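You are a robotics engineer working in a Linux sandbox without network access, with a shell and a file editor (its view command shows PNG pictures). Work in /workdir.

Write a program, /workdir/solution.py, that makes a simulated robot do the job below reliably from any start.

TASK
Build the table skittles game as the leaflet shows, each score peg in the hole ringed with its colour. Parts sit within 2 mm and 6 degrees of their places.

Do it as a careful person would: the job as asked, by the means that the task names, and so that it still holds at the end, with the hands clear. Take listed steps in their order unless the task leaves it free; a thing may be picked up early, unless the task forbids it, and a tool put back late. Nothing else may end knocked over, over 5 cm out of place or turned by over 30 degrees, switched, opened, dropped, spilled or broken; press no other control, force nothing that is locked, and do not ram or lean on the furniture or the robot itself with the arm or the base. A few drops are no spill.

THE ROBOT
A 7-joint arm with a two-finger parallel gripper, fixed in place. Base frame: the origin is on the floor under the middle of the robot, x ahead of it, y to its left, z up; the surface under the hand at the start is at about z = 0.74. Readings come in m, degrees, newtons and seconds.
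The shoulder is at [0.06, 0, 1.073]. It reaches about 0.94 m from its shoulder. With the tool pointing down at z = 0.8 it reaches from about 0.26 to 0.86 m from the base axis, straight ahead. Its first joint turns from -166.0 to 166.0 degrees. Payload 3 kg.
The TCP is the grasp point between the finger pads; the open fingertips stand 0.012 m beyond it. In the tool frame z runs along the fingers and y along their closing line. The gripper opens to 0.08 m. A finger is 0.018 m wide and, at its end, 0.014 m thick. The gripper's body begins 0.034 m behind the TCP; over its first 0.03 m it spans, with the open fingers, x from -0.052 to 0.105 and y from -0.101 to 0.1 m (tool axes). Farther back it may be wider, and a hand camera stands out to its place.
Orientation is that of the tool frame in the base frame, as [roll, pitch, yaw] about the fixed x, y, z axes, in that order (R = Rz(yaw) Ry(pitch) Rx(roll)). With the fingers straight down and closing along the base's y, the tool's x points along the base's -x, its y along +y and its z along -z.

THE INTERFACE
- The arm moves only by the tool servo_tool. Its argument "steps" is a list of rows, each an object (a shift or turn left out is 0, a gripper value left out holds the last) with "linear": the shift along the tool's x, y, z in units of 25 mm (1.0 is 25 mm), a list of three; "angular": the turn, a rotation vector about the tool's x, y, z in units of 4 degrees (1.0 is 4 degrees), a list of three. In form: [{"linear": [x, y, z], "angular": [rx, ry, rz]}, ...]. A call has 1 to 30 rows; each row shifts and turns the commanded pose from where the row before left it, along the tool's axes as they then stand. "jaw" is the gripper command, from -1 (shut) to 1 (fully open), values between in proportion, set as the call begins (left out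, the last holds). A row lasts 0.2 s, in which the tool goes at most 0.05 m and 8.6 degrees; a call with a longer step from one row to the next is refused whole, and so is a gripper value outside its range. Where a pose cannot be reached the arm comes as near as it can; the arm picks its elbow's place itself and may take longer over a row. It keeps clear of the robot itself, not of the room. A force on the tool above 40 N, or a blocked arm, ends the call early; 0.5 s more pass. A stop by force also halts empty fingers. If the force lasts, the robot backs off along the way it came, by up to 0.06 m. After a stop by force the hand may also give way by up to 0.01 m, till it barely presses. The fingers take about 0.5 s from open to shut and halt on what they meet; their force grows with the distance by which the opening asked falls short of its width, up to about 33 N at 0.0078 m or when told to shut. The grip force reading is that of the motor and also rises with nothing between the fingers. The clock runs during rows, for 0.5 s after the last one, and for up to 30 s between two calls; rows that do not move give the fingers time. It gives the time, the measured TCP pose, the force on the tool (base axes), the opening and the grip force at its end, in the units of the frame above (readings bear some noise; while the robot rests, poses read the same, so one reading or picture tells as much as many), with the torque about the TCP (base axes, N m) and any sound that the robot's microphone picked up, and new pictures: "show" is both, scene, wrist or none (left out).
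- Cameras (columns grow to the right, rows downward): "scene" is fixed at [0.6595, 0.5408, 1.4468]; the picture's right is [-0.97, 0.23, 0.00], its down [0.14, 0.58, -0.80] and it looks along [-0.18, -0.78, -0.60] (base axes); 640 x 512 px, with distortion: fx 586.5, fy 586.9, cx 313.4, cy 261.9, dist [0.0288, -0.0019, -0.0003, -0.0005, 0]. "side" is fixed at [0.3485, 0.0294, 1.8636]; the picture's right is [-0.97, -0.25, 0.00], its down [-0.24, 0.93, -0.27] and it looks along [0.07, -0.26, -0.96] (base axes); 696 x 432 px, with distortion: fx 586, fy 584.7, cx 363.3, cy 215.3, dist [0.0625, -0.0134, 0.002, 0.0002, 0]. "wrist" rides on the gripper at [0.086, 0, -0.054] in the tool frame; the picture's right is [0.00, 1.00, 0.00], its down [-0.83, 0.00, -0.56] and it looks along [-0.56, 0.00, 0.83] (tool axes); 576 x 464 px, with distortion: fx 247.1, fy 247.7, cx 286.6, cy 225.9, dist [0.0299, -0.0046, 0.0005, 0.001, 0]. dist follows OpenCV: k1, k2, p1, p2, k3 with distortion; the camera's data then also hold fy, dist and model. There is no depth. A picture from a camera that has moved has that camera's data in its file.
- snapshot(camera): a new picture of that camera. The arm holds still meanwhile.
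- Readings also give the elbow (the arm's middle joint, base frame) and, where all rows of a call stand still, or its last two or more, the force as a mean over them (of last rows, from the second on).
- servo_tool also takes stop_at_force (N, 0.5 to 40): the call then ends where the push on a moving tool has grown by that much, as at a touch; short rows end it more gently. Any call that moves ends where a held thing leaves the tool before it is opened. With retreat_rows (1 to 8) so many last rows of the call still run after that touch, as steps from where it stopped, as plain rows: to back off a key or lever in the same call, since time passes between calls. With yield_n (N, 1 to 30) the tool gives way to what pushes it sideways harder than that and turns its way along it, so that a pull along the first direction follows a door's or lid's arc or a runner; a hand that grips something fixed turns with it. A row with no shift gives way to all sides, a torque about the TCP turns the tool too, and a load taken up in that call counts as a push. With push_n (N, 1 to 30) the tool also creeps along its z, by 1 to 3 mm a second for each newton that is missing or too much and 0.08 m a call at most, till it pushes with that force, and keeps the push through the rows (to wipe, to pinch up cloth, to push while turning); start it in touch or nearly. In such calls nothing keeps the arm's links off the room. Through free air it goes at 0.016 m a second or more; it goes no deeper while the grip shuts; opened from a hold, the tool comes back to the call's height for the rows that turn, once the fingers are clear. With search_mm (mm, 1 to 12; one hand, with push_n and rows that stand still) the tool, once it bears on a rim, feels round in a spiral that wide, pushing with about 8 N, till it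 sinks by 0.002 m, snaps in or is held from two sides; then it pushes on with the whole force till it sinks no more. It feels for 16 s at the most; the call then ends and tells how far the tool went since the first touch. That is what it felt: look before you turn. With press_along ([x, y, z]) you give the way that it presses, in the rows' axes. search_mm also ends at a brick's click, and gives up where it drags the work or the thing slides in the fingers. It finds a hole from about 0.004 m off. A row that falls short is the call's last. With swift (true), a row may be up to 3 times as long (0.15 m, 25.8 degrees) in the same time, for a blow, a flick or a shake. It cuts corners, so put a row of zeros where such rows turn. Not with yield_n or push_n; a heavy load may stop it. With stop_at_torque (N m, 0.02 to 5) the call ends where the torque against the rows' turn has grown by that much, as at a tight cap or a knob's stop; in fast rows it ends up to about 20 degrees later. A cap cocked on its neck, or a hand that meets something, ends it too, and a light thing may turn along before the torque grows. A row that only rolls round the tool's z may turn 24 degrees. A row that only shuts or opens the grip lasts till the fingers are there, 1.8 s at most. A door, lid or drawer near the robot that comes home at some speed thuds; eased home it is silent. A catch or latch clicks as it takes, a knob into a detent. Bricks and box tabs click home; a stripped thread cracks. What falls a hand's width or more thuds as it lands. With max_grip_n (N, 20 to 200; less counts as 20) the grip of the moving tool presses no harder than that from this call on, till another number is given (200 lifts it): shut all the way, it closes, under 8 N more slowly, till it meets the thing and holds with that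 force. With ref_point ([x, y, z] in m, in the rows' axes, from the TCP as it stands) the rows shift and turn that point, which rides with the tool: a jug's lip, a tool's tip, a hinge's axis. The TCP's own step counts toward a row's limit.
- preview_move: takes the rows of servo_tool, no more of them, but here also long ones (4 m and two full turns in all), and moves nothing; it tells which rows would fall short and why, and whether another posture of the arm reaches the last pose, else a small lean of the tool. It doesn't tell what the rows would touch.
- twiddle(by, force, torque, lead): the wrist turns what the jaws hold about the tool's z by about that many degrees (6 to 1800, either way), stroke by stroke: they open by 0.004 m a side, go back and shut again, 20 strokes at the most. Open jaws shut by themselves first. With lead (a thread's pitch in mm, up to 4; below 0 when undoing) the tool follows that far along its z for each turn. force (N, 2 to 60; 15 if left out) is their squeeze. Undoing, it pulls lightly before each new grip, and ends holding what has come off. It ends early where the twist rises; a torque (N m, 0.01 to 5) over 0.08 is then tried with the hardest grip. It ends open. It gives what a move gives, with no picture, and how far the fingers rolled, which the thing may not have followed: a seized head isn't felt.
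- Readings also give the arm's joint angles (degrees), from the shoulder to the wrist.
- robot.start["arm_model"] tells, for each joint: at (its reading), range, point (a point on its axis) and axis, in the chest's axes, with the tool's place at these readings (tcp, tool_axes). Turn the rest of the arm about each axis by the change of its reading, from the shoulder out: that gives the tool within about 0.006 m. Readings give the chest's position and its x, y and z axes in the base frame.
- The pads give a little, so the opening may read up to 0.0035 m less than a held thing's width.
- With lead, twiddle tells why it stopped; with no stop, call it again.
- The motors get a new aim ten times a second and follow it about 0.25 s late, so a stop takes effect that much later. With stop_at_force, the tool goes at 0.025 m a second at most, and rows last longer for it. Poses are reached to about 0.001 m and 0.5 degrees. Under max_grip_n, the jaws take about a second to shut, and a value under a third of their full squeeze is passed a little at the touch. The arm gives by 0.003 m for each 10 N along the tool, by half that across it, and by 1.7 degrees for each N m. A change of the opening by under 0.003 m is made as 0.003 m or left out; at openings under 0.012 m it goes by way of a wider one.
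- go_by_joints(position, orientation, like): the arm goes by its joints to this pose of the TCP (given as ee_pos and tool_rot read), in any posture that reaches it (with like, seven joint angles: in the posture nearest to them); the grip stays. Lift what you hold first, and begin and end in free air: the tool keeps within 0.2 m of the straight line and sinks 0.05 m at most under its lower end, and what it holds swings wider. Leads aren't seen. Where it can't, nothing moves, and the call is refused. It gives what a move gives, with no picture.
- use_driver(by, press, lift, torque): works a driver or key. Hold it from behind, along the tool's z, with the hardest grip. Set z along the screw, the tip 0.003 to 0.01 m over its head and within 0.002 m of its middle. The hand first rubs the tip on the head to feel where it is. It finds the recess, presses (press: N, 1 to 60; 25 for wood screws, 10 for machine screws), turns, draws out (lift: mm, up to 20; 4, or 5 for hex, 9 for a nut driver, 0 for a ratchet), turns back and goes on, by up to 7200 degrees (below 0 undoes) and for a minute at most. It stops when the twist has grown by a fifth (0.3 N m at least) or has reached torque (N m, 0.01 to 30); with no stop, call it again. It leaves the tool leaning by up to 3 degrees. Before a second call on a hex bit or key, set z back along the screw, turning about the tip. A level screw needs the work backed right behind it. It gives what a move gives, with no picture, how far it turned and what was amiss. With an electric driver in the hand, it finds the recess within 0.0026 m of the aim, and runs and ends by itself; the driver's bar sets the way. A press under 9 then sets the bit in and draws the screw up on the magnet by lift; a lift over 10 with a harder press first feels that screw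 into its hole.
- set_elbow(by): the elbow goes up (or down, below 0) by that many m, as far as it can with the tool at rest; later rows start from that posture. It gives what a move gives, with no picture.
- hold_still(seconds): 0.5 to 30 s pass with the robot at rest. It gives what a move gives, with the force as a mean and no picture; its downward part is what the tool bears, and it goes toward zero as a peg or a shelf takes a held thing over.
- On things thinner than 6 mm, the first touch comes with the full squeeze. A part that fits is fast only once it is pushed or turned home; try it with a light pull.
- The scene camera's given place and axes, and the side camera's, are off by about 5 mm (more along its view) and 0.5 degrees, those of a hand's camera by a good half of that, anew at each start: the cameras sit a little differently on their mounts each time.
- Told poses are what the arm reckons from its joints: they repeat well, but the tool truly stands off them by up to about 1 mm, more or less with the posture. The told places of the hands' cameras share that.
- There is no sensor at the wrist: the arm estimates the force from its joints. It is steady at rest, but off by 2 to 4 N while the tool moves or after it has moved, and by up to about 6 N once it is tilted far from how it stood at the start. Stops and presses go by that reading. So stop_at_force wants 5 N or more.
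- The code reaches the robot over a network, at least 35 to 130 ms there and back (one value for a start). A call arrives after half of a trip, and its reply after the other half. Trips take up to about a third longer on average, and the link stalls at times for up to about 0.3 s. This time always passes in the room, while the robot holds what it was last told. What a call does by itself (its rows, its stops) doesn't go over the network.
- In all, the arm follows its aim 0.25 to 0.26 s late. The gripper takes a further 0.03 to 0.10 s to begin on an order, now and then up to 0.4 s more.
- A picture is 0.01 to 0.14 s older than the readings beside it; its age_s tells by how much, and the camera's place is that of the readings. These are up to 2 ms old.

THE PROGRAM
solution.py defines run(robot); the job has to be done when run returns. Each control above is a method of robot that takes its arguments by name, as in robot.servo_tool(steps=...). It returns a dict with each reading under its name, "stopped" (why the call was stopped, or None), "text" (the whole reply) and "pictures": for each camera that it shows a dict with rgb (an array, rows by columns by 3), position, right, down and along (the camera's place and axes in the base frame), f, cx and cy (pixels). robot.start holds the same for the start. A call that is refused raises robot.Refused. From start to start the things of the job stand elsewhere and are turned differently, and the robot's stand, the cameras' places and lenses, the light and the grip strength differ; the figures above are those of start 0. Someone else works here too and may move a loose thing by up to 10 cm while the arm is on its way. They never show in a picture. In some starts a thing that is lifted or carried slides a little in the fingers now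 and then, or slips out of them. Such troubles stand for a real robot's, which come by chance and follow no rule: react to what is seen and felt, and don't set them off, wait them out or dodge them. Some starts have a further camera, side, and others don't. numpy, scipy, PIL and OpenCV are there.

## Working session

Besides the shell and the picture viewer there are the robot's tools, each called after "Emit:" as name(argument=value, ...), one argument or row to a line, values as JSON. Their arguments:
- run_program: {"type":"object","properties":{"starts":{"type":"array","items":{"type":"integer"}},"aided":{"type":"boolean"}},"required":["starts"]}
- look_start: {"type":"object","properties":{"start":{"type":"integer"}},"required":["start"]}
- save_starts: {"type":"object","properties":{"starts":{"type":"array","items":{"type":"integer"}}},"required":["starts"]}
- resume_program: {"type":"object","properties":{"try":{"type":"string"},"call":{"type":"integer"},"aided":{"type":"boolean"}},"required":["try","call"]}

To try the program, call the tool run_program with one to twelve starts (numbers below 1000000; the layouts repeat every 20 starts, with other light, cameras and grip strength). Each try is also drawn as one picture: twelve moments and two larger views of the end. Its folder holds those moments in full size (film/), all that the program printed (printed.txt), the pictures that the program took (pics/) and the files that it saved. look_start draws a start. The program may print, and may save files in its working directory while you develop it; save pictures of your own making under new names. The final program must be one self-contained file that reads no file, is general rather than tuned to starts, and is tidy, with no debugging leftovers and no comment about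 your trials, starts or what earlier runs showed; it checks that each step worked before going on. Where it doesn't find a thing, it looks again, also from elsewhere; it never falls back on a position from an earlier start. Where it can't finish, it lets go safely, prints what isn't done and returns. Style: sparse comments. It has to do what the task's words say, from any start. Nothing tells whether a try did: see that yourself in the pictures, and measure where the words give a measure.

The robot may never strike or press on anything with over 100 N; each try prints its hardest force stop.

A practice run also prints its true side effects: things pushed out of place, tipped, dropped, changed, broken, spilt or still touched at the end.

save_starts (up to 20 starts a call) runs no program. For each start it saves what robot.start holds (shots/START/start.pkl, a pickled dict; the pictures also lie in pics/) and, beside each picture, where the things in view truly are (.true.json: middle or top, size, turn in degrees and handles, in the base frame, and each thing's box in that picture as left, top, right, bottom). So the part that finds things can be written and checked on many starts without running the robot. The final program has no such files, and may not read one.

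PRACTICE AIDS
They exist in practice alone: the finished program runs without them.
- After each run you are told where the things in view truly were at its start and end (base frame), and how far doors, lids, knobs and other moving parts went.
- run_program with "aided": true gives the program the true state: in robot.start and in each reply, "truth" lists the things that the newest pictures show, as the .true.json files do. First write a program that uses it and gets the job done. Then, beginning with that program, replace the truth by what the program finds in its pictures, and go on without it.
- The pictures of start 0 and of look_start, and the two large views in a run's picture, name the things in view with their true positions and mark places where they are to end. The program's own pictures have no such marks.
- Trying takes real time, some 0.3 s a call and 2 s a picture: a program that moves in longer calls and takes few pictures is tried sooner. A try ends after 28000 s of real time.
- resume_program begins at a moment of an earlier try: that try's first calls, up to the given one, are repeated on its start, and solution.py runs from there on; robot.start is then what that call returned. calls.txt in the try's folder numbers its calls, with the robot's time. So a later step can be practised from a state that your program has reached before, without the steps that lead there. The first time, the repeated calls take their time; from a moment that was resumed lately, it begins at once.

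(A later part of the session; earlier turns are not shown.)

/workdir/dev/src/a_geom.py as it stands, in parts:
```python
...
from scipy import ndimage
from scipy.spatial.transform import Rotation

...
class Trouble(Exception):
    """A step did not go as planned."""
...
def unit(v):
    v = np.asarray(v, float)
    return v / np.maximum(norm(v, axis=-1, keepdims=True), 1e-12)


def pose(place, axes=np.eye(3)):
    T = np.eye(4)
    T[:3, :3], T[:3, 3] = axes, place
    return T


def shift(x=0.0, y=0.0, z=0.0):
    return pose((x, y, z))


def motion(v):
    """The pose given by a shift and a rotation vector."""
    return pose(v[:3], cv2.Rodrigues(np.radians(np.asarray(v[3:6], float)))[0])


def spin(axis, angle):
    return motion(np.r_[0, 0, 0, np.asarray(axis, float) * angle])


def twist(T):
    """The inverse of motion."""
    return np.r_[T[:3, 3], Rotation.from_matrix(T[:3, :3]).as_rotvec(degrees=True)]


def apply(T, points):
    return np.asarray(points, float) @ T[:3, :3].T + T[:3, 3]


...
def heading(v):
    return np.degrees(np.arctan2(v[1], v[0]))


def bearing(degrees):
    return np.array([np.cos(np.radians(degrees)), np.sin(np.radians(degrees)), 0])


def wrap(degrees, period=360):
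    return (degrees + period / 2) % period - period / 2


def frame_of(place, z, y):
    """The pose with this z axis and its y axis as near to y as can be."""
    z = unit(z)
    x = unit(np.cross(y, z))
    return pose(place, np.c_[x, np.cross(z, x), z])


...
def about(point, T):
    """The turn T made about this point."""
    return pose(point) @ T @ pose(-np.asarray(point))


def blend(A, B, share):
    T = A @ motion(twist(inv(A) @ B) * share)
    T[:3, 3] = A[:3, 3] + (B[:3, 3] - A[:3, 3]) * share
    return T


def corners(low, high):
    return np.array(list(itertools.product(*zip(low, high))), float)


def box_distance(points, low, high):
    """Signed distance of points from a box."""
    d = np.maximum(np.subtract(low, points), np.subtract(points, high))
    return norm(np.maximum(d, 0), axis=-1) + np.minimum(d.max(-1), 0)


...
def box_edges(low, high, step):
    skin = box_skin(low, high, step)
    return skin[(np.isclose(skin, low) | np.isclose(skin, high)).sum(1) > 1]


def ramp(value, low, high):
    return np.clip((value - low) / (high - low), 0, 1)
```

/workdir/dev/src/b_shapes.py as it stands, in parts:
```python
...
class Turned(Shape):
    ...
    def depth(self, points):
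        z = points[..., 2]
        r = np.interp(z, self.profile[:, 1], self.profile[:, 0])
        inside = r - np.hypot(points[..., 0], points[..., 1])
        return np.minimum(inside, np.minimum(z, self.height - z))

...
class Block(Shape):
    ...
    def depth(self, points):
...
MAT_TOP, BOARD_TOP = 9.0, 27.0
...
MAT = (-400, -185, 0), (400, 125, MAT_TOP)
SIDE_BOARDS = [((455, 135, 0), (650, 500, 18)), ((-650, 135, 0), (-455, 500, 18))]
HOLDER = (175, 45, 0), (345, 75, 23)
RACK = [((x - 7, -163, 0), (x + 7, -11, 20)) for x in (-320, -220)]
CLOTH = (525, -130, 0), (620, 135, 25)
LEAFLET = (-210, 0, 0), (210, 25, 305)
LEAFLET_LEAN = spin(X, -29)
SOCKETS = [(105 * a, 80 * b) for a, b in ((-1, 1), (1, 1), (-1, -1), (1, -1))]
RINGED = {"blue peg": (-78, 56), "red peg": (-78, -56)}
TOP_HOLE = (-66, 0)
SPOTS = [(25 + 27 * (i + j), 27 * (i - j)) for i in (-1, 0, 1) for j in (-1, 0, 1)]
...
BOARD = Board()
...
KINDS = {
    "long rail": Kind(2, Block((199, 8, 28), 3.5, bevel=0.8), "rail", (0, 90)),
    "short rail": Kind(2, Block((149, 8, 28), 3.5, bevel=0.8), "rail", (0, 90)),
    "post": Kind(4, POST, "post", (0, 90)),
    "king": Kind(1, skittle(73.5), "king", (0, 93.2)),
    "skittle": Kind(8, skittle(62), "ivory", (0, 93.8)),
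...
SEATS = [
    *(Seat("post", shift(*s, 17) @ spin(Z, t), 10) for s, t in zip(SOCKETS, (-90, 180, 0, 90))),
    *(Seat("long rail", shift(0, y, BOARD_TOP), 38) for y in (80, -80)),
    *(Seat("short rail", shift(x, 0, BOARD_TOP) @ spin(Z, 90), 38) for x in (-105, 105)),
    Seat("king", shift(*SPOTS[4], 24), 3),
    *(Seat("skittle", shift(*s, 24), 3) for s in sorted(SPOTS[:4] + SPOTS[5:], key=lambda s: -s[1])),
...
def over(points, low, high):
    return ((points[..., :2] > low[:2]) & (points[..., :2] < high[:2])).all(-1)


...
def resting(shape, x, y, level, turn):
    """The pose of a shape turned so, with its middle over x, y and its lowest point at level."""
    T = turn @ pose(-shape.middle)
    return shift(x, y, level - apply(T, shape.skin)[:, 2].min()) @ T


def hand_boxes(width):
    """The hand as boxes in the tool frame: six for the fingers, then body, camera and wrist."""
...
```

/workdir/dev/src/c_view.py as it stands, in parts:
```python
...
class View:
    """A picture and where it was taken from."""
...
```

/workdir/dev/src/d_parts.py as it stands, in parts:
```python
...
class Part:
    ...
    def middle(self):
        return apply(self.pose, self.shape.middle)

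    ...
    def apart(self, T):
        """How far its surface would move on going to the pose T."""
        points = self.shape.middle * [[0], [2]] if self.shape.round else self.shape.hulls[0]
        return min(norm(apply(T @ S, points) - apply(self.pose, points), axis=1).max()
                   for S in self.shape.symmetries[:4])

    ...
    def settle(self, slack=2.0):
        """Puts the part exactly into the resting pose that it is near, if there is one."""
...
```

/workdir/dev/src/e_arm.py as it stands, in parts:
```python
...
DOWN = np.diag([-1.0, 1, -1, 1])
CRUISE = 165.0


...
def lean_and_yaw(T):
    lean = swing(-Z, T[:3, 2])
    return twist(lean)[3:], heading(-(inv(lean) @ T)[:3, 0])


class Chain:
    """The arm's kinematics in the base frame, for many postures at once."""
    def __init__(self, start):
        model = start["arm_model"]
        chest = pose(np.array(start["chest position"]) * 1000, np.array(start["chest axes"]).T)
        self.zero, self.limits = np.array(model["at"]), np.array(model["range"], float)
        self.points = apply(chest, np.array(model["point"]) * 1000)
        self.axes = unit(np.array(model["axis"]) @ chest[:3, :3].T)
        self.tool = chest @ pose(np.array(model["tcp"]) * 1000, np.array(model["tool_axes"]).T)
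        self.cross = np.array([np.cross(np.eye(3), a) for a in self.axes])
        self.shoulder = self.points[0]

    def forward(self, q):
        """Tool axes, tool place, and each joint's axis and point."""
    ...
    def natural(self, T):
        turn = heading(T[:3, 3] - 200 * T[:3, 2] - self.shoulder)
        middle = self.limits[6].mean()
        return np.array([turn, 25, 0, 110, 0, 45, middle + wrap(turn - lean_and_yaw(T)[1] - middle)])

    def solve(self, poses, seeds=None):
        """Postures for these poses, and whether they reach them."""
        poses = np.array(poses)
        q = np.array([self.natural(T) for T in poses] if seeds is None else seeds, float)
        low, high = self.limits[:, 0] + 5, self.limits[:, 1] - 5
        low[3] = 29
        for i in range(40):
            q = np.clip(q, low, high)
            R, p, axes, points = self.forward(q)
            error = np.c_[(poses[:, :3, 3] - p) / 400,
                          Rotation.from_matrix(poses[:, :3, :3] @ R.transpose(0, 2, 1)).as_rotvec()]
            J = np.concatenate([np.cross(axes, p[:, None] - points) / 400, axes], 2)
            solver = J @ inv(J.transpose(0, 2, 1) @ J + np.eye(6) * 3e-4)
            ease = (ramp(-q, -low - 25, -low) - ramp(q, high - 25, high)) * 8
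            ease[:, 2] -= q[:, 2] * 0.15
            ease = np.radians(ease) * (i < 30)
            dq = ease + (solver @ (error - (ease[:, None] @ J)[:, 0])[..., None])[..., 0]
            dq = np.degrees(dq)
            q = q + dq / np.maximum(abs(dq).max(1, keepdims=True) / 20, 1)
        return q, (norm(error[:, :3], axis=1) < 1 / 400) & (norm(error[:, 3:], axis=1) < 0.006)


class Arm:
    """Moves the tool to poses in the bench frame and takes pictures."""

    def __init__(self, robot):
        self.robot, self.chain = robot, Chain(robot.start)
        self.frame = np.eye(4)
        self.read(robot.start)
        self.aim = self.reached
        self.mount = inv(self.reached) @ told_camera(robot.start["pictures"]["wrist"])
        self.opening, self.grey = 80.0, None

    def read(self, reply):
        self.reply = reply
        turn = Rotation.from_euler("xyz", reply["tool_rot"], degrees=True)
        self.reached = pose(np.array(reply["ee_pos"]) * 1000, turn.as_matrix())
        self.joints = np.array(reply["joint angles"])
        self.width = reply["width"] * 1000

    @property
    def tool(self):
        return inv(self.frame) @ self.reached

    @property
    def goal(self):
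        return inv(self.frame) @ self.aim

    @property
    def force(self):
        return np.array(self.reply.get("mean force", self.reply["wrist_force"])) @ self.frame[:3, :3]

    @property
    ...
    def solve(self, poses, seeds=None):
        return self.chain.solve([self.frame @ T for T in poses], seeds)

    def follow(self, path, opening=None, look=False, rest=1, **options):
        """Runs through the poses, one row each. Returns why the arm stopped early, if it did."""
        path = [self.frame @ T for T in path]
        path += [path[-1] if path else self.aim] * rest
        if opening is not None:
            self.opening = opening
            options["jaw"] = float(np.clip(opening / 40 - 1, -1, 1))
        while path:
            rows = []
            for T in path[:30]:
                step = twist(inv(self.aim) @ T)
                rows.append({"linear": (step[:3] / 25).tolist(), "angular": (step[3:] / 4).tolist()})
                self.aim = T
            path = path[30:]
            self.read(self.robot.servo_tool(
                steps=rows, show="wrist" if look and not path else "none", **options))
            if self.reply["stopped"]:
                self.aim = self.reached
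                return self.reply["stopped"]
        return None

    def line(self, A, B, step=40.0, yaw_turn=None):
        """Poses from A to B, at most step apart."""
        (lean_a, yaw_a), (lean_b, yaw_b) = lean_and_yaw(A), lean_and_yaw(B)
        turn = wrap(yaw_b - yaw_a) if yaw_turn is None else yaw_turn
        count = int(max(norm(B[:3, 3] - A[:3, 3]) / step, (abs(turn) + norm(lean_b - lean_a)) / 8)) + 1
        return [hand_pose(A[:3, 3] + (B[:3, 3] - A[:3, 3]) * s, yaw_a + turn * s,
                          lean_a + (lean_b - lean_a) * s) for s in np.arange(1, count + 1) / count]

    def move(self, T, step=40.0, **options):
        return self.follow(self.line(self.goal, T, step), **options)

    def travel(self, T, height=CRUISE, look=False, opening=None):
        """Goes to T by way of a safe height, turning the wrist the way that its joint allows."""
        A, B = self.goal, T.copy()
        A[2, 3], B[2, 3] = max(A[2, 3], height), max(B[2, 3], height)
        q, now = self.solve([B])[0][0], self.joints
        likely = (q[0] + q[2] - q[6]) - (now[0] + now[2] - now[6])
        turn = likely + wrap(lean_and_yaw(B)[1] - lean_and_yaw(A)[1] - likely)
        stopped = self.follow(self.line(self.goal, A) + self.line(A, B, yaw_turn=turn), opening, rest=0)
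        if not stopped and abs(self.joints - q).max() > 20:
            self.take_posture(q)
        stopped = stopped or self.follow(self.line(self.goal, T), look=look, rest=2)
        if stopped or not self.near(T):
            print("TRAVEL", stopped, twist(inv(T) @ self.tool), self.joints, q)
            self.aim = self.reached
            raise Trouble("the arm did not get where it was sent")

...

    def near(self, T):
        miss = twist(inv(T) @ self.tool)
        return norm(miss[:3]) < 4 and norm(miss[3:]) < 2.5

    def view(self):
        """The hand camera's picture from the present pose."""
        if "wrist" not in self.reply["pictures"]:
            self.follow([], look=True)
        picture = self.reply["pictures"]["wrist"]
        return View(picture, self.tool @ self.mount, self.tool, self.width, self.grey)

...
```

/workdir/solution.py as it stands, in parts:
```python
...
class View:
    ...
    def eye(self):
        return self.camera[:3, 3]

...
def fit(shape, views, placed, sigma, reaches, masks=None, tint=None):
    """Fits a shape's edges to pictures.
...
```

```bash
cd /workdir; python3 - <<'E'
p='dev/src/e_arm.py';s=open(p).read()
s=s.replace("CRUISE = 165.0\n","")
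a=s.index("    def solve(self, poses, seeds=None):\n        \"\"\"Postures");b=s.index("class Arm:")
s=s[:a]+'''    def solve(self, poses):
        """Postures for these poses with the elbow up, and whether they reach them."""
        q = np.array([self.natural(T) for T in poses])
        for i in range(24):
            q = np.clip(q, self.low, self.high)
            R, p, axes, points = self.forward(q)
            error = np.c_[(poses[:, :3, 3] - p) / 400,
                          Rotation.from_matrix(poses[:, :3, :3] @ R.transpose(0, 2, 1)).as_rotvec()]
            J = np.concatenate([np.cross(axes, p[:, None] - points) / 400, axes], 2)
            J[:, 2] = 0
            solver = J @ inv(J.transpose(0, 2, 1) @ J + np.eye(6) * 2e-4)
            dq = np.degrees(solver @ error[..., None])[..., 0]
            q = q + dq / np.maximum(abs(dq).max(1, keepdims=True) / 20, 1)
        return q, (norm(error[:, :3], axis=1) < 1 / 400) & (norm(error[:, 3:], axis=1) < 0.006)


'''+s[b:]
s=s.replace('''        self.zero, self.limits = np.array(model["at"]), np.array(model["range"], float)
''','''        self.zero = np.array(model["at"])
        self.low, self.high = np.array(model["range"], float).T + [[5, 5, 5, 23, 5, 6, 14], [-5] * 6 + [-14]]
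''')
s=s.replace("middle = self.limits[6].mean()","middle = (self.low[6] + self.high[6]) / 2")
s=s.replace("self.opening, self.grey = 80.0, None","self.lighting = None")
s=s.replace("self.width, self.grey)","self.width, self.lighting)")
s=s.replace("            self.opening = opening\n","")
s=s.replace('''    @property
    def force(self):
        return np.array(self.reply.get("mean force", self.reply["wrist_force"])) @ self.frame[:3, :3]

''','''    @property  # DEV
    def force(self):  # DEV
        return np.array(self.reply.get("mean force", self.reply["wrist_force"])) @ self.frame[:3, :3]  # DEV
  # DEV
''')
s=s.replace('''    def solve(self, poses, seeds=None):
        return self.chain.solve([self.frame @ T for T in poses], seeds)
''','''    def solve(self, poses):
        return self.chain.solve(self.frame @ np.array(poses))
''')
a=s.index("    def follow(");b=s.index("    def line(")
s=s[:a]+'''    def follow(self, path, opening=None, look=False, rest=1, **options):
        """Runs through the poses, one row each. Returns why the arm stopped early, if it did."""
        path = [self.frame @ T for T in path]
        path += [path[-1] if path else self.aim] * rest
        if opening is not None:
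            options["jaw"] = float(np.clip(opening / 40 - 1, -1, 1))
        while path:
            leg, path = [self.aim] + path[:30], path[30:]
            steps = [twist(inv(A) @ B) for A, B in zip(leg, leg[1:])]
            rows = [{"linear": (s[:3] / 25).tolist(), "angular": (s[3:] / 4).tolist()} for s in steps]
            self.read(self.robot.servo_tool(steps=rows, show="wrist" if look and not path else "none", **options))
            self.aim, stopped = leg[-1], self.reply["stopped"]
            if stopped:
                self.aim = self.reached
                if "row's line" in stopped:
                    way = [blend(A, B, s) for A, B in zip(leg, leg[1:]) for s in np.linspace(0, 1, 21)]
                    self.aim = min(way, key=lambda T: norm(twist(inv(T) @ self.reached)))
                return stopped
        return None

'''+s[b:]
a=s.index("    def travel(");b=s.index("    def near(")
s=s[:a]+'''    def crossing(self, T, clear):
        """The lowest way across to above T that is clear, turning the way that the wrist allows."""
        A, B = self.goal, T.copy()
        q, now = self.solve([shift(z=max(160 - T[2, 3], 0)) @ T])[0][0], self.joints
        likely = (q[0] + q[2] - q[6]) - (now[0] + now[2] - now[6])
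        turn = likely + wrap(lean_and_yaw(B)[1] - lean_and_yaw(A)[1] - likely)
        nearest = min(340, *(norm((P[:3, 3] - self.shoulder)[:2]) for P in (A, B)))
        for height in range(100, 400, 10):
            A[2, 3], B[2, 3] = max(A[2, 3], height), max(B[2, 3], height)
            path = [A] + self.line(A, B, 35, turn)
            for P in path[1:-1]:
                out = (P[:3, 3] - self.shoulder) * [1, 1, 0]
                P[:3, 3] += unit(out) * max(nearest - norm(out), 0)
            if clear(path):
                break
        return path

    def travel(self, T, clear, opening=None, look=False, above=0):
        """Goes up, across and down to T, or stays at least this far above T if above is given."""
        T = shift(z=above) @ T
        path = self.crossing(T, clear)
        stopped = None
        if path[0][2, 3] > self.goal[2, 3] + 1:
            stopped = self.move(path[0], 25, rest=0)
        stopped = stopped or self.follow(path[1:], opening, rest=0)
        posture = self.solve([path[-1]])[0][0]
        if not stopped and abs(self.joints - posture).max() > 22:
            self.take_posture(posture)
        if above:
            T = next((P for P in (shift(z=h) @ T for h in range(0, 300, 5)) if clear([P])), path[-1])
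        stopped = stopped or self.move(T, 30, look=look, rest=2)
        if stopped or not self.near(T):
            print("   TRAVEL", stopped, twist(inv(T) @ self.tool), self.joints, posture)  # DEV
            raise Trouble(stopped or "the arm did not get where it was sent")

    def take_posture(self, joints):
        """Brings the elbow back up; it wanders as the tool is moved about."""
        turn = Rotation.from_matrix(self.aim[:3, :3]).as_euler("xyz", degrees=True)
        before = self.joints  # DEV
        try:
            self.read(self.robot.go_by_joints(position=(self.aim[:3, 3] / 1000).tolist(),
                                              orientation=turn.tolist(), like=joints.tolist()))
        except self.robot.Refused:
            print("   REFUSED")  # DEV
            self.read(self.robot.set_elbow(by=0.2))
        if abs(before - joints).max() > 70: print("   posture", before.round(), joints.round(), self.joints.round())  # DEV

'''+s[b:]
open(p,'w').write(s)
E
cat > dev/src/f_plan.py <<'E'

# ---------------------------------------------------------------- planning

# A grip is the tool's pose in the part's frame. A stance is where the tool takes or leaves a part.
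Grip = namedtuple("Grip", "pose width pitch cost")
Stance = namedtuple("Stance", "cost part_pose tool opening")
Move = namedtuple("Move", "cost part grip start targets")


def hand_gap(points, opening):
    """How far points, given in the tool frame, are from the hand."""
    boxes = hand_boxes(opening)
    x, y, z = abs(points[:, 0]), abs(points[:, 1]), points[:, 2]
    groups = ((x < 21) & (y < opening / 2 + 37) & (z > -44) & (z < 22), boxes[:6]), \
             ((x < 118) & (y < 112) & (z < -24), boxes[6:])
    return min(box_distance(points[near, None], b[:, 0], b[:, 1]).min(initial=10) for near, b in groups)


def hand_points(opening):
    return np.vstack([box_edges(low, high, 30) for low, high in hand_boxes(opening)])


def with_shadow(points):
    """The points and what lies below them, which a hand coming straight down cannot reach."""
    points = np.vstack([points] + [points[k::2] - Z * d for k, d in enumerate((9, 20))])
    return points[points[:, 2] > 0]


def list_grips(name):
    """The ways to hold a kind of part. At pitch 0 the hand is straight above it as it stands."""
    shape = KINDS[name].shape
    pitches = (0, 12, 25, 35, 45, 55, 65, 78, 90, 112, 135)
    # Each way gives a point, the closing line, the width, the approach at pitch 0, the side to
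    # which the hand tips, how far the pads may sit toward that side, and a cost.
    if name.endswith("rail"):
        along = [(0, 0), (25, 1.5), (shape.high[0] - 35, 2), (shape.high[0] - 16, 2.5)]
        ways = [((x, 0, z), Y, 8, -Z, X, [0], cost + abs(z - 21) / 7) for x, cost in along for z in (21, 15)]
        ways += [((x, y, 14), Z, 28, -Y, X, [0], cost + y / 2) for x, cost in along for y in (8.7, 10.5, 11.8, 13)]
    elif name == "post":
        ways = [((0, 0, z), np.cross(side, Z), 22, -Z, side, (0, 3, 5.5), abs(z - 36) / 8)
                for z in (36, 44, 26) for side in (X, Y, -X, -Y)]
    else:
        head = 0.905 * shape.height - 1.9
        places = {"top": [(45, 10, 0), (50, 10, 1.5), (41, 10, 1.5)],
                  "blue peg": [(46, 12, 0), (51, 12, 1), (32, 12, 3)], "red peg": [(46, 12, 0), (51, 12, 1), (32, 12, 3)]}
        places = places.get(name, [(head, 15, 0), (0.33 * shape.height, 20, 4)])
        ways = [((0, 0, z), X, width, -Z, Y, (0, 3, 5.5, 8, 9.5), cost) for z, width, cost in places]
    grips = []
    for (point, closing, width, down, side, offsets, cost), pitch in itertools.product(ways, pitches):
        approach = down * np.cos(np.radians(pitch)) - side * np.sin(np.radians(pitch))
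        for offset, sign in itertools.product(offsets if pitch > 30 else [0], (1, -1)):
            G = frame_of(point + side * offset, approach, closing * sign)
            known = any(np.allclose(G, grip.pose) for grip in grips if grip.pitch == 0)
            if not known and hand_gap(apply(inv(G), shape.skin), width + 6) > 2.4:
                grips.append(Grip(G, width, pitch, cost + offset / 3))
    return grips


GRIPS = {name: list_grips(name) for name in KINDS}


def next_rests(part):
    """Ways to set a part down, best first; each brings it nearer to standing or leaves it as it is."""
    if part.name.endswith("rail"):
        on_end, flat, on_edge = spin(Y, 90), spin(X, 90), np.eye(4)
        return [[[on_edge]], [[on_end], [flat]], [[on_edge]]][abs(part.pose[2, :3]).argmax()]
    lying = [spin(X, part.rests[1]) @ spin(Z, t) for t in ((0,) if part.shape.round else (0, 90, 180, 270))]
    if part.name == "top" or part.name.endswith("peg"):
        return [lying]
    return [[np.eye(4)]] * int(part.tilt < 130) + [lying] * int(part.tilt > 30)


class Bench:
    """What stands where."""

    def __init__(self):
        self.board, self.leaflet, self.parts = np.eye(4), None, []

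    def leaflet_box(self):
        if self.leaflet is None:
            return shift(-50, 150) @ LEAFLET_LEAN, np.array([-300, 0, 0]), np.array([300, 150, 305])
        return self.leaflet, np.subtract(LEAFLET[0], 8), np.add(LEAFLET[1], 8)

    def fixtures(self):
        return [(np.eye(4), *box) for box in (HOLDER, *RACK, *SIDE_BOARDS, CLOTH)] + [
            (self.board, BOARD.low, BOARD.high), self.leaflet_box()]

    def move_board(self, T):
        self.board = T
        for part in self.parts:
            if part.seat is not None:
                part.pose = T @ SEATS[part.seat].pose

    def on_board(self, part):
        return over(apply(inv(self.board), part.skin), BOARD.low, BOARD.high).any()

    def air_is_clear(self, poses, held=None, hold=None):
        """Whether the hand, with what it holds, passes over all parts and by the leaflet."""
        points = hand_points(80)
        if held:
            points = np.vstack([points, apply(hold, held.shape.skin[::5])])
        points = np.vstack([apply(T, points) for T in poses])
        top = max([75] + [p.skin[:, 2].max() for p in self.parts if p is not held])
        T, low, high = self.leaflet_box()
        return points[:, 2].min() > top + 14 and box_distance(apply(inv(T), points), low, high).min() > 8


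class Planner:
    """Finds how to move one part with the others where they are. The hand comes and goes straight down and up."""

    def __init__(self, arm, bench, part):
        self.arm, self.bench, self.part = arm, bench, part
        self.boxes = [(inv(T), low, high) for T, low, high in bench.fixtures()]
        others = [p for p in bench.parts if p is not part]
        self.things = np.vstack([with_shadow(p.skin) for p in others] + [
            apply(T, box_edges(low, high, 4)) for T, low, high in bench.fixtures()])
        self.points = np.vstack([self.things, box_edges(MAT[0], np.subtract(MAT[1], Z * 1.5), 4)])
        self.tree = cKDTree(self.things)
        self.loose = np.vstack([np.zeros((0, 3))] + [with_shadow(p.skin) for p in others if p.seat is None])

    def is_covered(self, T):
        """Whether another loose part lies in or over the part at this pose."""
        return (self.part.shape.depth(apply(inv(T), self.loose)) > 1.5).any()

    def reach_costs(self, tools, width):
        """How awkward each tool pose is for the arm; infinite if out of reach or in the table."""
        costs = np.full(len(tools), np.inf)
        lean = np.degrees(np.arccos(np.clip(-tools[:, 2, 2], -1, 1)))
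        keep = np.flatnonzero((lean < 62) & (abs(tools[:, 2, 1]) < 0.22))
        outline = np.vstack([corners(*box) for box in hand_boxes(width + 10)])
        points = outline @ tools[keep, :3, :3].transpose(0, 2, 1) + tools[keep, None, :3, 3]
        keep = keep[(points[..., 2] - over(points, *MAT) * MAT_TOP).min(1) > 0.6]
        if not len(keep):
            return costs
        raised, chain = tools[keep], self.arm.chain
        raised[:, 2, 3] = np.maximum(raised[:, 2, 3] + 50, 160)
        q, reached = self.arm.solve(np.vstack([tools[keep], raised]))
        strain = (ramp(np.maximum(chain.low - q, q - chain.high), -15, 0) ** 2).sum(1) * 1.5
        strain = np.where(reached, strain, np.inf).reshape(2, -1).sum(0)
        _, _, axes, joints = chain.forward(q[:len(keep)])
        forearm = np.stack([joints[:, 5] + (joints[:, 3] - joints[:, 5]) * along + axes[:, 5] * aside
                            for along in (0, 0.25) for aside in (-70, 0, 70)], 1)
        forearm = apply(inv(self.arm.frame), forearm)
        room = np.minimum(self.tree.query(forearm, distance_upper_bound=100)[0], forearm[..., 2] - MAT_TOP)
        room = np.minimum(room, box_distance(apply(self.boxes[-1][0], forearm), *self.boxes[-1][1:])).min(1)
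        costs[keep] = np.where(room > 62, strain + 4 * ramp(-room, -90, -62) + 1.5 * (lean[keep] / 30) ** 2, np.inf)
        return costs

    def stance(self, cost, part_pose, tool, width):
        """The stance with the opening that leaves the fingers most room, or None if there is too little."""
        points = self.points[(abs(self.points[:, :2] - tool[:2, 3]) < 230).all(1)]
        points = apply(inv(tool), np.vstack([points, with_shadow(apply(part_pose, self.part.shape.skin))]))
        best = 1.5, None
        for margin in (7, 4.5, 3):
            if margin > best[0]:
                opening = width + 2 * margin
                hand = apply(tool, np.vstack([corners(*box) for box in hand_boxes(opening)]))
                gaps = [box_distance(apply(T, hand), low, high).min() for T, low, high in self.boxes]
                gaps[-2] += 1
                best = max(best, (min(hand_gap(points, opening), margin, *gaps), opening), key=lambda b: b[0])
        gap, opening = best
        return opening and Stance(cost + 12 / (gap - 0.8) - 1.9, part_pose, tool, opening)

    def stances(self, options, bound):
        """Yields the stances for (cost, part pose, tool pose, width) options while they may be under bound()."""
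        costs = self.reach_costs(np.array([o[2] for o in options]), options[0][3]) + [o[0] for o in options]
        for k in np.argsort(costs):
            if costs[k] >= bound():
                return
            stance = self.stance(costs[k], *options[k][1:])
            if stance and stance.cost < bound():
                yield k, stance

    def leave(self, hold, width, targets):
        """The best stance for leaving the part, held so, at one of the (cost, pose) targets."""
        options = []
        for (cost, T), S in itertools.product(targets, self.part.shape.symmetries):
            tool = T @ S @ inv(hold)
            if T[2, 3] > MAT_TOP + 5 and len(targets) == 1:
                cost += norm(apply(tool, X * 70)[:2] - apply(self.bench.board, [*TOP_HOLE, 0])[:2]) / 100
            options.append((cost, T @ S, tool, width))
        best = Stance(np.inf, None, None, None)
        for _, best in self.stances(options, lambda: best.cost):
            pass
        return best

    def transfer(self, targets, pitch):
        """The cheapest move of the part to one of the targets with a grip up to this pitch, or None."""
        part, best, ends = self.part, Move(np.inf, None, None, None, None), {}
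        targets = [(cost, T) for cost, T in targets if not self.is_covered(T)]
        if not targets or self.is_covered(part.pose):
            return None
        ways = [(n, part.pose @ S) for n, grip in enumerate(GRIPS[part.name]) if grip.pitch <= pitch
                for S in part.shape.symmetries]
        options = []
        for n, T in ways:
            grip = GRIPS[part.name][n]
            tool = T @ grip.pose
            tried = sum(norm(tool[:3, :3] - F[:3, :3]) < 0.6 for F in part.failed)
            options.append((grip.cost + 8 * tried, T, tool, grip.width))
        least = min(cost for cost, _ in targets)
        for k, start in self.stances(options, lambda: best.cost - least - 1):
            n = ways[k][0]
            grip = GRIPS[part.name][n]
            if n not in ends:
                ends[n] = self.leave(inv(grip.pose), grip.width, targets)
            if start.cost + ends[n].cost < best.cost:
                best = Move(start.cost + ends[n].cost, part, grip, start, targets)
                self.end = ends[n]  # DEV
        return best if best.part else None

    def free_places(self, turns):
        """Roomy places within easy reach to set the part down turned so, as (cost, pose)."""
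        shape, low = self.part.shape, np.array([-600, -260])
        free = np.ones((600, 300), np.uint8)
        cells = ((self.things[self.things[:, 2] < 130, :2] - low) / 2).astype(int)
        free[tuple(np.clip(cells, 0, (599, 299)).T)] = 0
        room = ndimage.distance_transform_edt(free) * 2
        x, y = np.meshgrid(np.arange(-460, 461, 20), np.arange(-170, 131, 15))
        places = np.c_[x.ravel(), y.ravel(), np.zeros(x.size)]
        places = places[~over(apply(inv(self.bench.board), places), BOARD.low, BOARD.high)]
        out = places - self.arm.shoulder * [1, 1, 0]
        effort = abs(norm(out, axis=1) - 540) / 60 + norm(places - self.part.middle, axis=1) / 250
        targets = []
        for turn in turns:
            tipped = 0.1 < abs(turn[1, 2]) and not self.part.name.endswith("rail")
            for yaw in range(0, 360 if tipped else 1 if shape.round else 360 // min(len(shape.symmetries), 2), 20):
                T = resting(shape, 0, 0, 0, spin(Z, yaw) @ turn)
                skin = apply(T, shape.skin[::7])
                cells = ((places[:, None, :2] + skin[:, :2] - low) / 2).astype(int)
                gap = room[tuple(np.clip(cells, 0, (599, 299)).transpose(2, 0, 1))].min(1)
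                footing = places[:, None] + (skin + unit(skin * [1, 1, 0]) * 8)
                on_mat = over(footing, *MAT)
                costs = effort + 150 / np.maximum(gap - 8, 1) + 1.5 * ~on_mat[:, 0]
                if tipped:
                    costs = costs + 4 * (1 + unit(out) @ unit(T[:3, 2] * [1, 1, 0])) ** 2
                costs[(gap < 14) | (on_mat.any(1) != on_mat.all(1)) | (footing[..., 1].min(1) < -205)] = np.inf
                for _ in range(8 if shape.round and not tipped else 4):
                    k = costs.argmin()
                    if costs[k] < 30:
                        targets.append((costs[k], pose(places[k] + Z * MAT_TOP * on_mat[k, 0]) @ T))
                    costs[norm(places - places[k], axis=1) < 70] = np.inf
        return targets

    def moves(self, seat):
        """Yields, from the best kind of move to the last resort, the move for this seat or None."""
        direct = [] if seat is None else [(0, self.bench.board @ SEATS[seat].pose)]
        can_stand = self.part.name != "top" and not self.part.name.endswith("peg")
        yield self.transfer(direct, 25 if can_stand else 90)
        for turns in next_rests(self.part):
            yield self.transfer(self.free_places(turns), 180)
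        yield self.transfer(direct, 90)

E
sed -i 's/^from scipy.spatial.transform import Rotation/from scipy.spatial import cKDTree\nfrom scipy.spatial.transform import Rotation/' dev/src/a_geom.py
cat > dev/t_plan.py <<'E'
exec(open('/workdir/dev/lib.py').read())
class FakeArm(Arm):
    def __init__(s,w): s.chain=Chain(w['start']);s.frame=w['frame'];s.mount=w['mount']
def world(n):
    w=pickle.load(open(f'/workdir/surv/w{n}.pkl','rb'));b=Bench();b.leaflet=w['leaflet'];b.parts=[Part(*p) for p in w['parts']]
    for p in b.parts: p.settle()
    return FakeArm(w),b
def desc(arm,st): 
    l,y=lean_and_yaw(st.tool);return 'lean %d q7 %d open %d c%.1f'%(norm(l),arm.solve([st.tool])[0][0][6],st.opening,st.cost)
if __name__=='__main__':
  print({k:len(v) for k,v in GRIPS.items()})
  for n in map(int,sys.argv[1:]):
    arm,b=world(n);t0=time.time();worst=0
    for k,seat in enumerate(SEATS):
        for tr in range(5):
            pl=[Planner(arm,b,p) for p in b.parts if p.name==seat.name and p.seat is None];move=None
            for tier,ms in enumerate(itertools.zip_longest(*[p.moves(k) for p in pl])):
                if any(ms): move=min(filter(None,ms),key=lambda m:m.cost);break
            if not move: print(n,k,seat.name,'NO PLAN',[(p.part.middle.round(),round(p.part.tilt)) for p in pl]);pl[0].part.seat=k;pl[0].part.pose=seat.pose;break
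            P=[p for p in pl if p.part is move.part][0];p=move.part
            if tier or move.cost>7 or move.grip.pitch: print(n,k,seat.name,p.middle.round(),'t%d'%p.tilt,'tier',tier,'pitch',move.grip.pitch,move.grip.pose[:3,3].round(),'|',desc(arm,move.start),'|',desc(arm,P.end),P.end.part_pose[:3,3].round() if tier else '')
            p.pose=P.end.part_pose
            if p.apart(seat.pose)<.1: p.seat=k;break
            p.settle()
    print(n,'%.0fs'%(time.time()-t0),flush=True)
E
time python3 dev/t_plan.py 0 6 9
```

```text
{'long rail': 301, 'short rail': 334, 'post': 620, 'king': 154, 'skittle': 158, 'blue peg': 258, 'red peg': 258, 'top': 210}
0 5 long rail [-270. -150.   26.] t0 tier 0 pitch 12 [ 0.  0. 21.] | lean 11 q7 -25 open 22 c0.3 | lean 11 q7 49 open 22 c1.5 
0 8 king [ 174. -119.   46.] t0 tier 0 pitch 12 [ 0.  0. 65.] | lean 11 q7 -2 open 29 c0.5 | lean 11 q7 65 open 29 c0.5 
0 16 skittle [ 217. -147.   40.] t0 tier 0 pitch 12 [ 0.  0. 54.] | lean 11 q7 -179 open 29 c0.6 | lean 11 q7 -177 open 29 c1.2 
0 17 blue peg [330.  60.  38.] t0 tier 0 pitch 12 [ 0.  0. 51.] | lean 11 q7 -48 open 26 c1.3 | lean 11 q7 -33 open 18 c6.8 
0 18 red peg [190.  60.  39.] t0 tier 0 pitch 12 [ 0.  0. 51.] | lean 11 q7 -147 open 26 c1.3 | lean 11 q7 -149 open 18 c6.8 
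0 26s
6 7 short rail [-433.   51.    4.] t89 tier 1 pitch 45 [40. 12. 14.] | lean 45 q7 -72 open 42 c11.3 | lean 45 q7 -166 open 42 c8.7 [-106. -170.   84.]
6 7 short rail [-120. -170.   84.] t89 tier 1 pitch 35 [ 0.  0. 21.] | lean 54 q7 24 open 22 c5.1 | lean 35 q7 -104 open 22 c9.1 [-280.   70.    9.]
6 17 blue peg [330.  60.  38.] t0 tier 0 pitch 12 [ 0.  0. 51.] | lean 11 q7 85 open 26 c1.3 | lean 11 q7 -22 open 18 c6.8 
6 18 red peg [190.  60.  38.] t0 tier 0 pitch 12 [ 0.  0. 51.] | lean 11 q7 84 open 26 c1.3 | lean 11 q7 -144 open 18 c6.8 
6 19 top [ 425. -134.   18.] t49 tier 0 pitch 25 [ 0.  0. 45.] | lean 24 q7 -152 open 24 c1.1 | lean 24 q7 -29 open 24 c1.8 
6 29s
9 3 post [-435.   76.   11.] t89 tier 2 pitch 112 [ 0.  6. 26.] | lean 22 q7 -48 open 36 c4.7 | lean 21 q7 -154 open 36 c7.7 [241. -68.  20.]
9 3 post [220. -80.  20.] t90 tier 2 pitch 90 [ 0.  3. 36.] | lean 0 q7 51 open 36 c1.0 | lean 0 q7 31 open 36 c3.9 [235. -62.  20.]
9 3 post [220. -80.  20.] t90 tier 1 pitch 45 [ 0.  6. 36.] | lean 45 q7 -13 open 36 c17.4 | lean 45 q7 -159 open 36 c7.2 [220. -80.   9.]
9 4 long rail [-270. -150.   25.] t0 tier 0 pitch 12 [ 0.  0. 21.] | lean 12 q7 -31 open 22 c0.6 | lean 11 q7 83 open 22 c1.1 
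9 7 short rail [-415.  -33.    6.] t79 tier 1 pitch 45 [58. 13. 14.] | lean 45 q7 -70 open 42 c13.0 | lean 45 q7 -162 open 42 c8.7 [-106. -170.   84.]
9 7 short rail [-120. -170.   84.] t89 tier 1 pitch 35 [ 0.  0. 21.] | lean 54 q7 21 open 22 c5.1 | lean 35 q7 -105 open 22 c8.8 [-280.   70.    9.]
9 8 king [ 122. -179.   46.] t0 tier 0 pitch 12 [ 0.  0. 65.] | lean 11 q7 1 open 29 c0.3 | lean 11 q7 79 open 29 c0.5 
9 11 skittle [ 189. -177.   40.] t0 tier 0 pitch 12 [ 0.  0. 54.] | lean 11 q7 -13 open 29 c0.3 | lean 11 q7 77 open 29 c0.8 
9 13 skittle [260.  20.  40.] t0 tier 0 pitch 12 [ 0.  0. 54.] | lean 11 q7 59 open 29 c0.3 | lean 11 q7 73 open 29 c1.0 
9 15 skittle [428.  11.  31.] t0 tier 0 pitch 12 [ 0.  0. 54.] | lean 11 q7 13 open 29 c0.3 | lean 11 q7 74 open 29 c0.8 
9 17 blue peg [330.  60.  38.] t0 tier 0 pitch 12 [ 0.  0. 51.] | lean 11 q7 42 open 26 c1.3 | lean 11 q7 -15 open 18 c6.8 
9 18 red peg [190.  60.  39.] t0 tier 0 pitch 12 [ 0.  0. 51.] | lean 11 q7 -112 open 26 c1.3 | lean 11 q7 -140 open 18 c6.8 
9 31s
real	1m26.909s
user	1m26.630s
sys	0m0.360s
```

```bash
cd /workdir; cat > dev/t_rec.py <<'E'
exec(open('/workdir/dev/lib.py').read())
class R(Board):
    def __init__(s,r):
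        s.points,s.across=np.array([(np.r_[c,BOARD_TOP]+bearing(t)*r,bearing(t)) for c in SPOTS for t in range(0,360,24)]).transpose(1,0,2)
L=pickle.load(open(glob.glob('/workdir/runs/014*/log.pkl')[0],'rb'))
for tag,p,c,t,w in L:
    if not tag.endswith('off') or tag.startswith(('skit','blue','red','top')): continue
    v=View(p,c,t,w);f=lambda x,v:v.inverse@motion([x[0],x[1],0,0,0,x[2]])
    x,m,n=fit(BOARD,[v],f,[1,1,.3],(3,2,1.5));s='%s %s %s %s'%(tag,x,m,n)
    for r in (8.3,8.65):
        x2,m,n=fit(R(r),[v],f,[1,1,.3],(3,2,1.5));s+=' | %s %s %s'%(x2-x,m,n)
    print(s,int(heading(-t[:3,0])))
E
python3 dev/t_rec.py
```

```text
post off [-0.03  0.35 -0.04] [0.91] [177] | [-0.02  0.11 -0.01] [0.97] [133] | [-0.09  0.01  0.04] [1.] [133] -89
post off [-0.12  0.22  0.09] [0.7] [56] | [-0.03 -0.14  0.04] [0.53] [99] | [ 0.09  0.16 -0.08] [0.93] [99] 0
post off [ 0.01 -0.08  0.01] [0.83] [178] | [-0.27 -0.08 -0.  ] [0.71] [31] | [ 0.15 -0.07 -0.02] [0.94] [31] 179
post off [-0.    0.72 -0.06] [0.6] [56] | [ 0.37 -0.2  -0.09] [0.54] [97] | [-0.01 -0.15  0.  ] [0.98] [96] 0
rail off [ 0.07  0.66 -0.01] [0.81] [181] | [-0.18 -0.11  0.01] [0.84] [135] | [-0.17  0.01 -0.02] [0.99] [135] 0
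rail off [-0.09  0.47 -0.02] [0.79] [179] | [-0.2  -0.09 -0.02] [0.84] [135] | [-0.17 -0.08  0.02] [1.] [135] 0
rail off [-0.3   0.16 -0.07] [0.72] [206] | [ 0.02 -0.04  0.15] [0.76] [130] | [-0.08  0.01  0.02] [0.96] [130] 90
rail off [-0.56 -0.   -0.02] [0.66] [162] | [-0.1  -0.05 -0.03] [0.76] [135] | [ 0.21  0.03 -0.01] [0.97] [135] 89
king off [-0.02  0.1  -0.07] [0.71] [234] | [-0.2  -0.11  0.04] [0.7] [135] | [-0.1   0.1   0.03] [0.89] [135] 89
```

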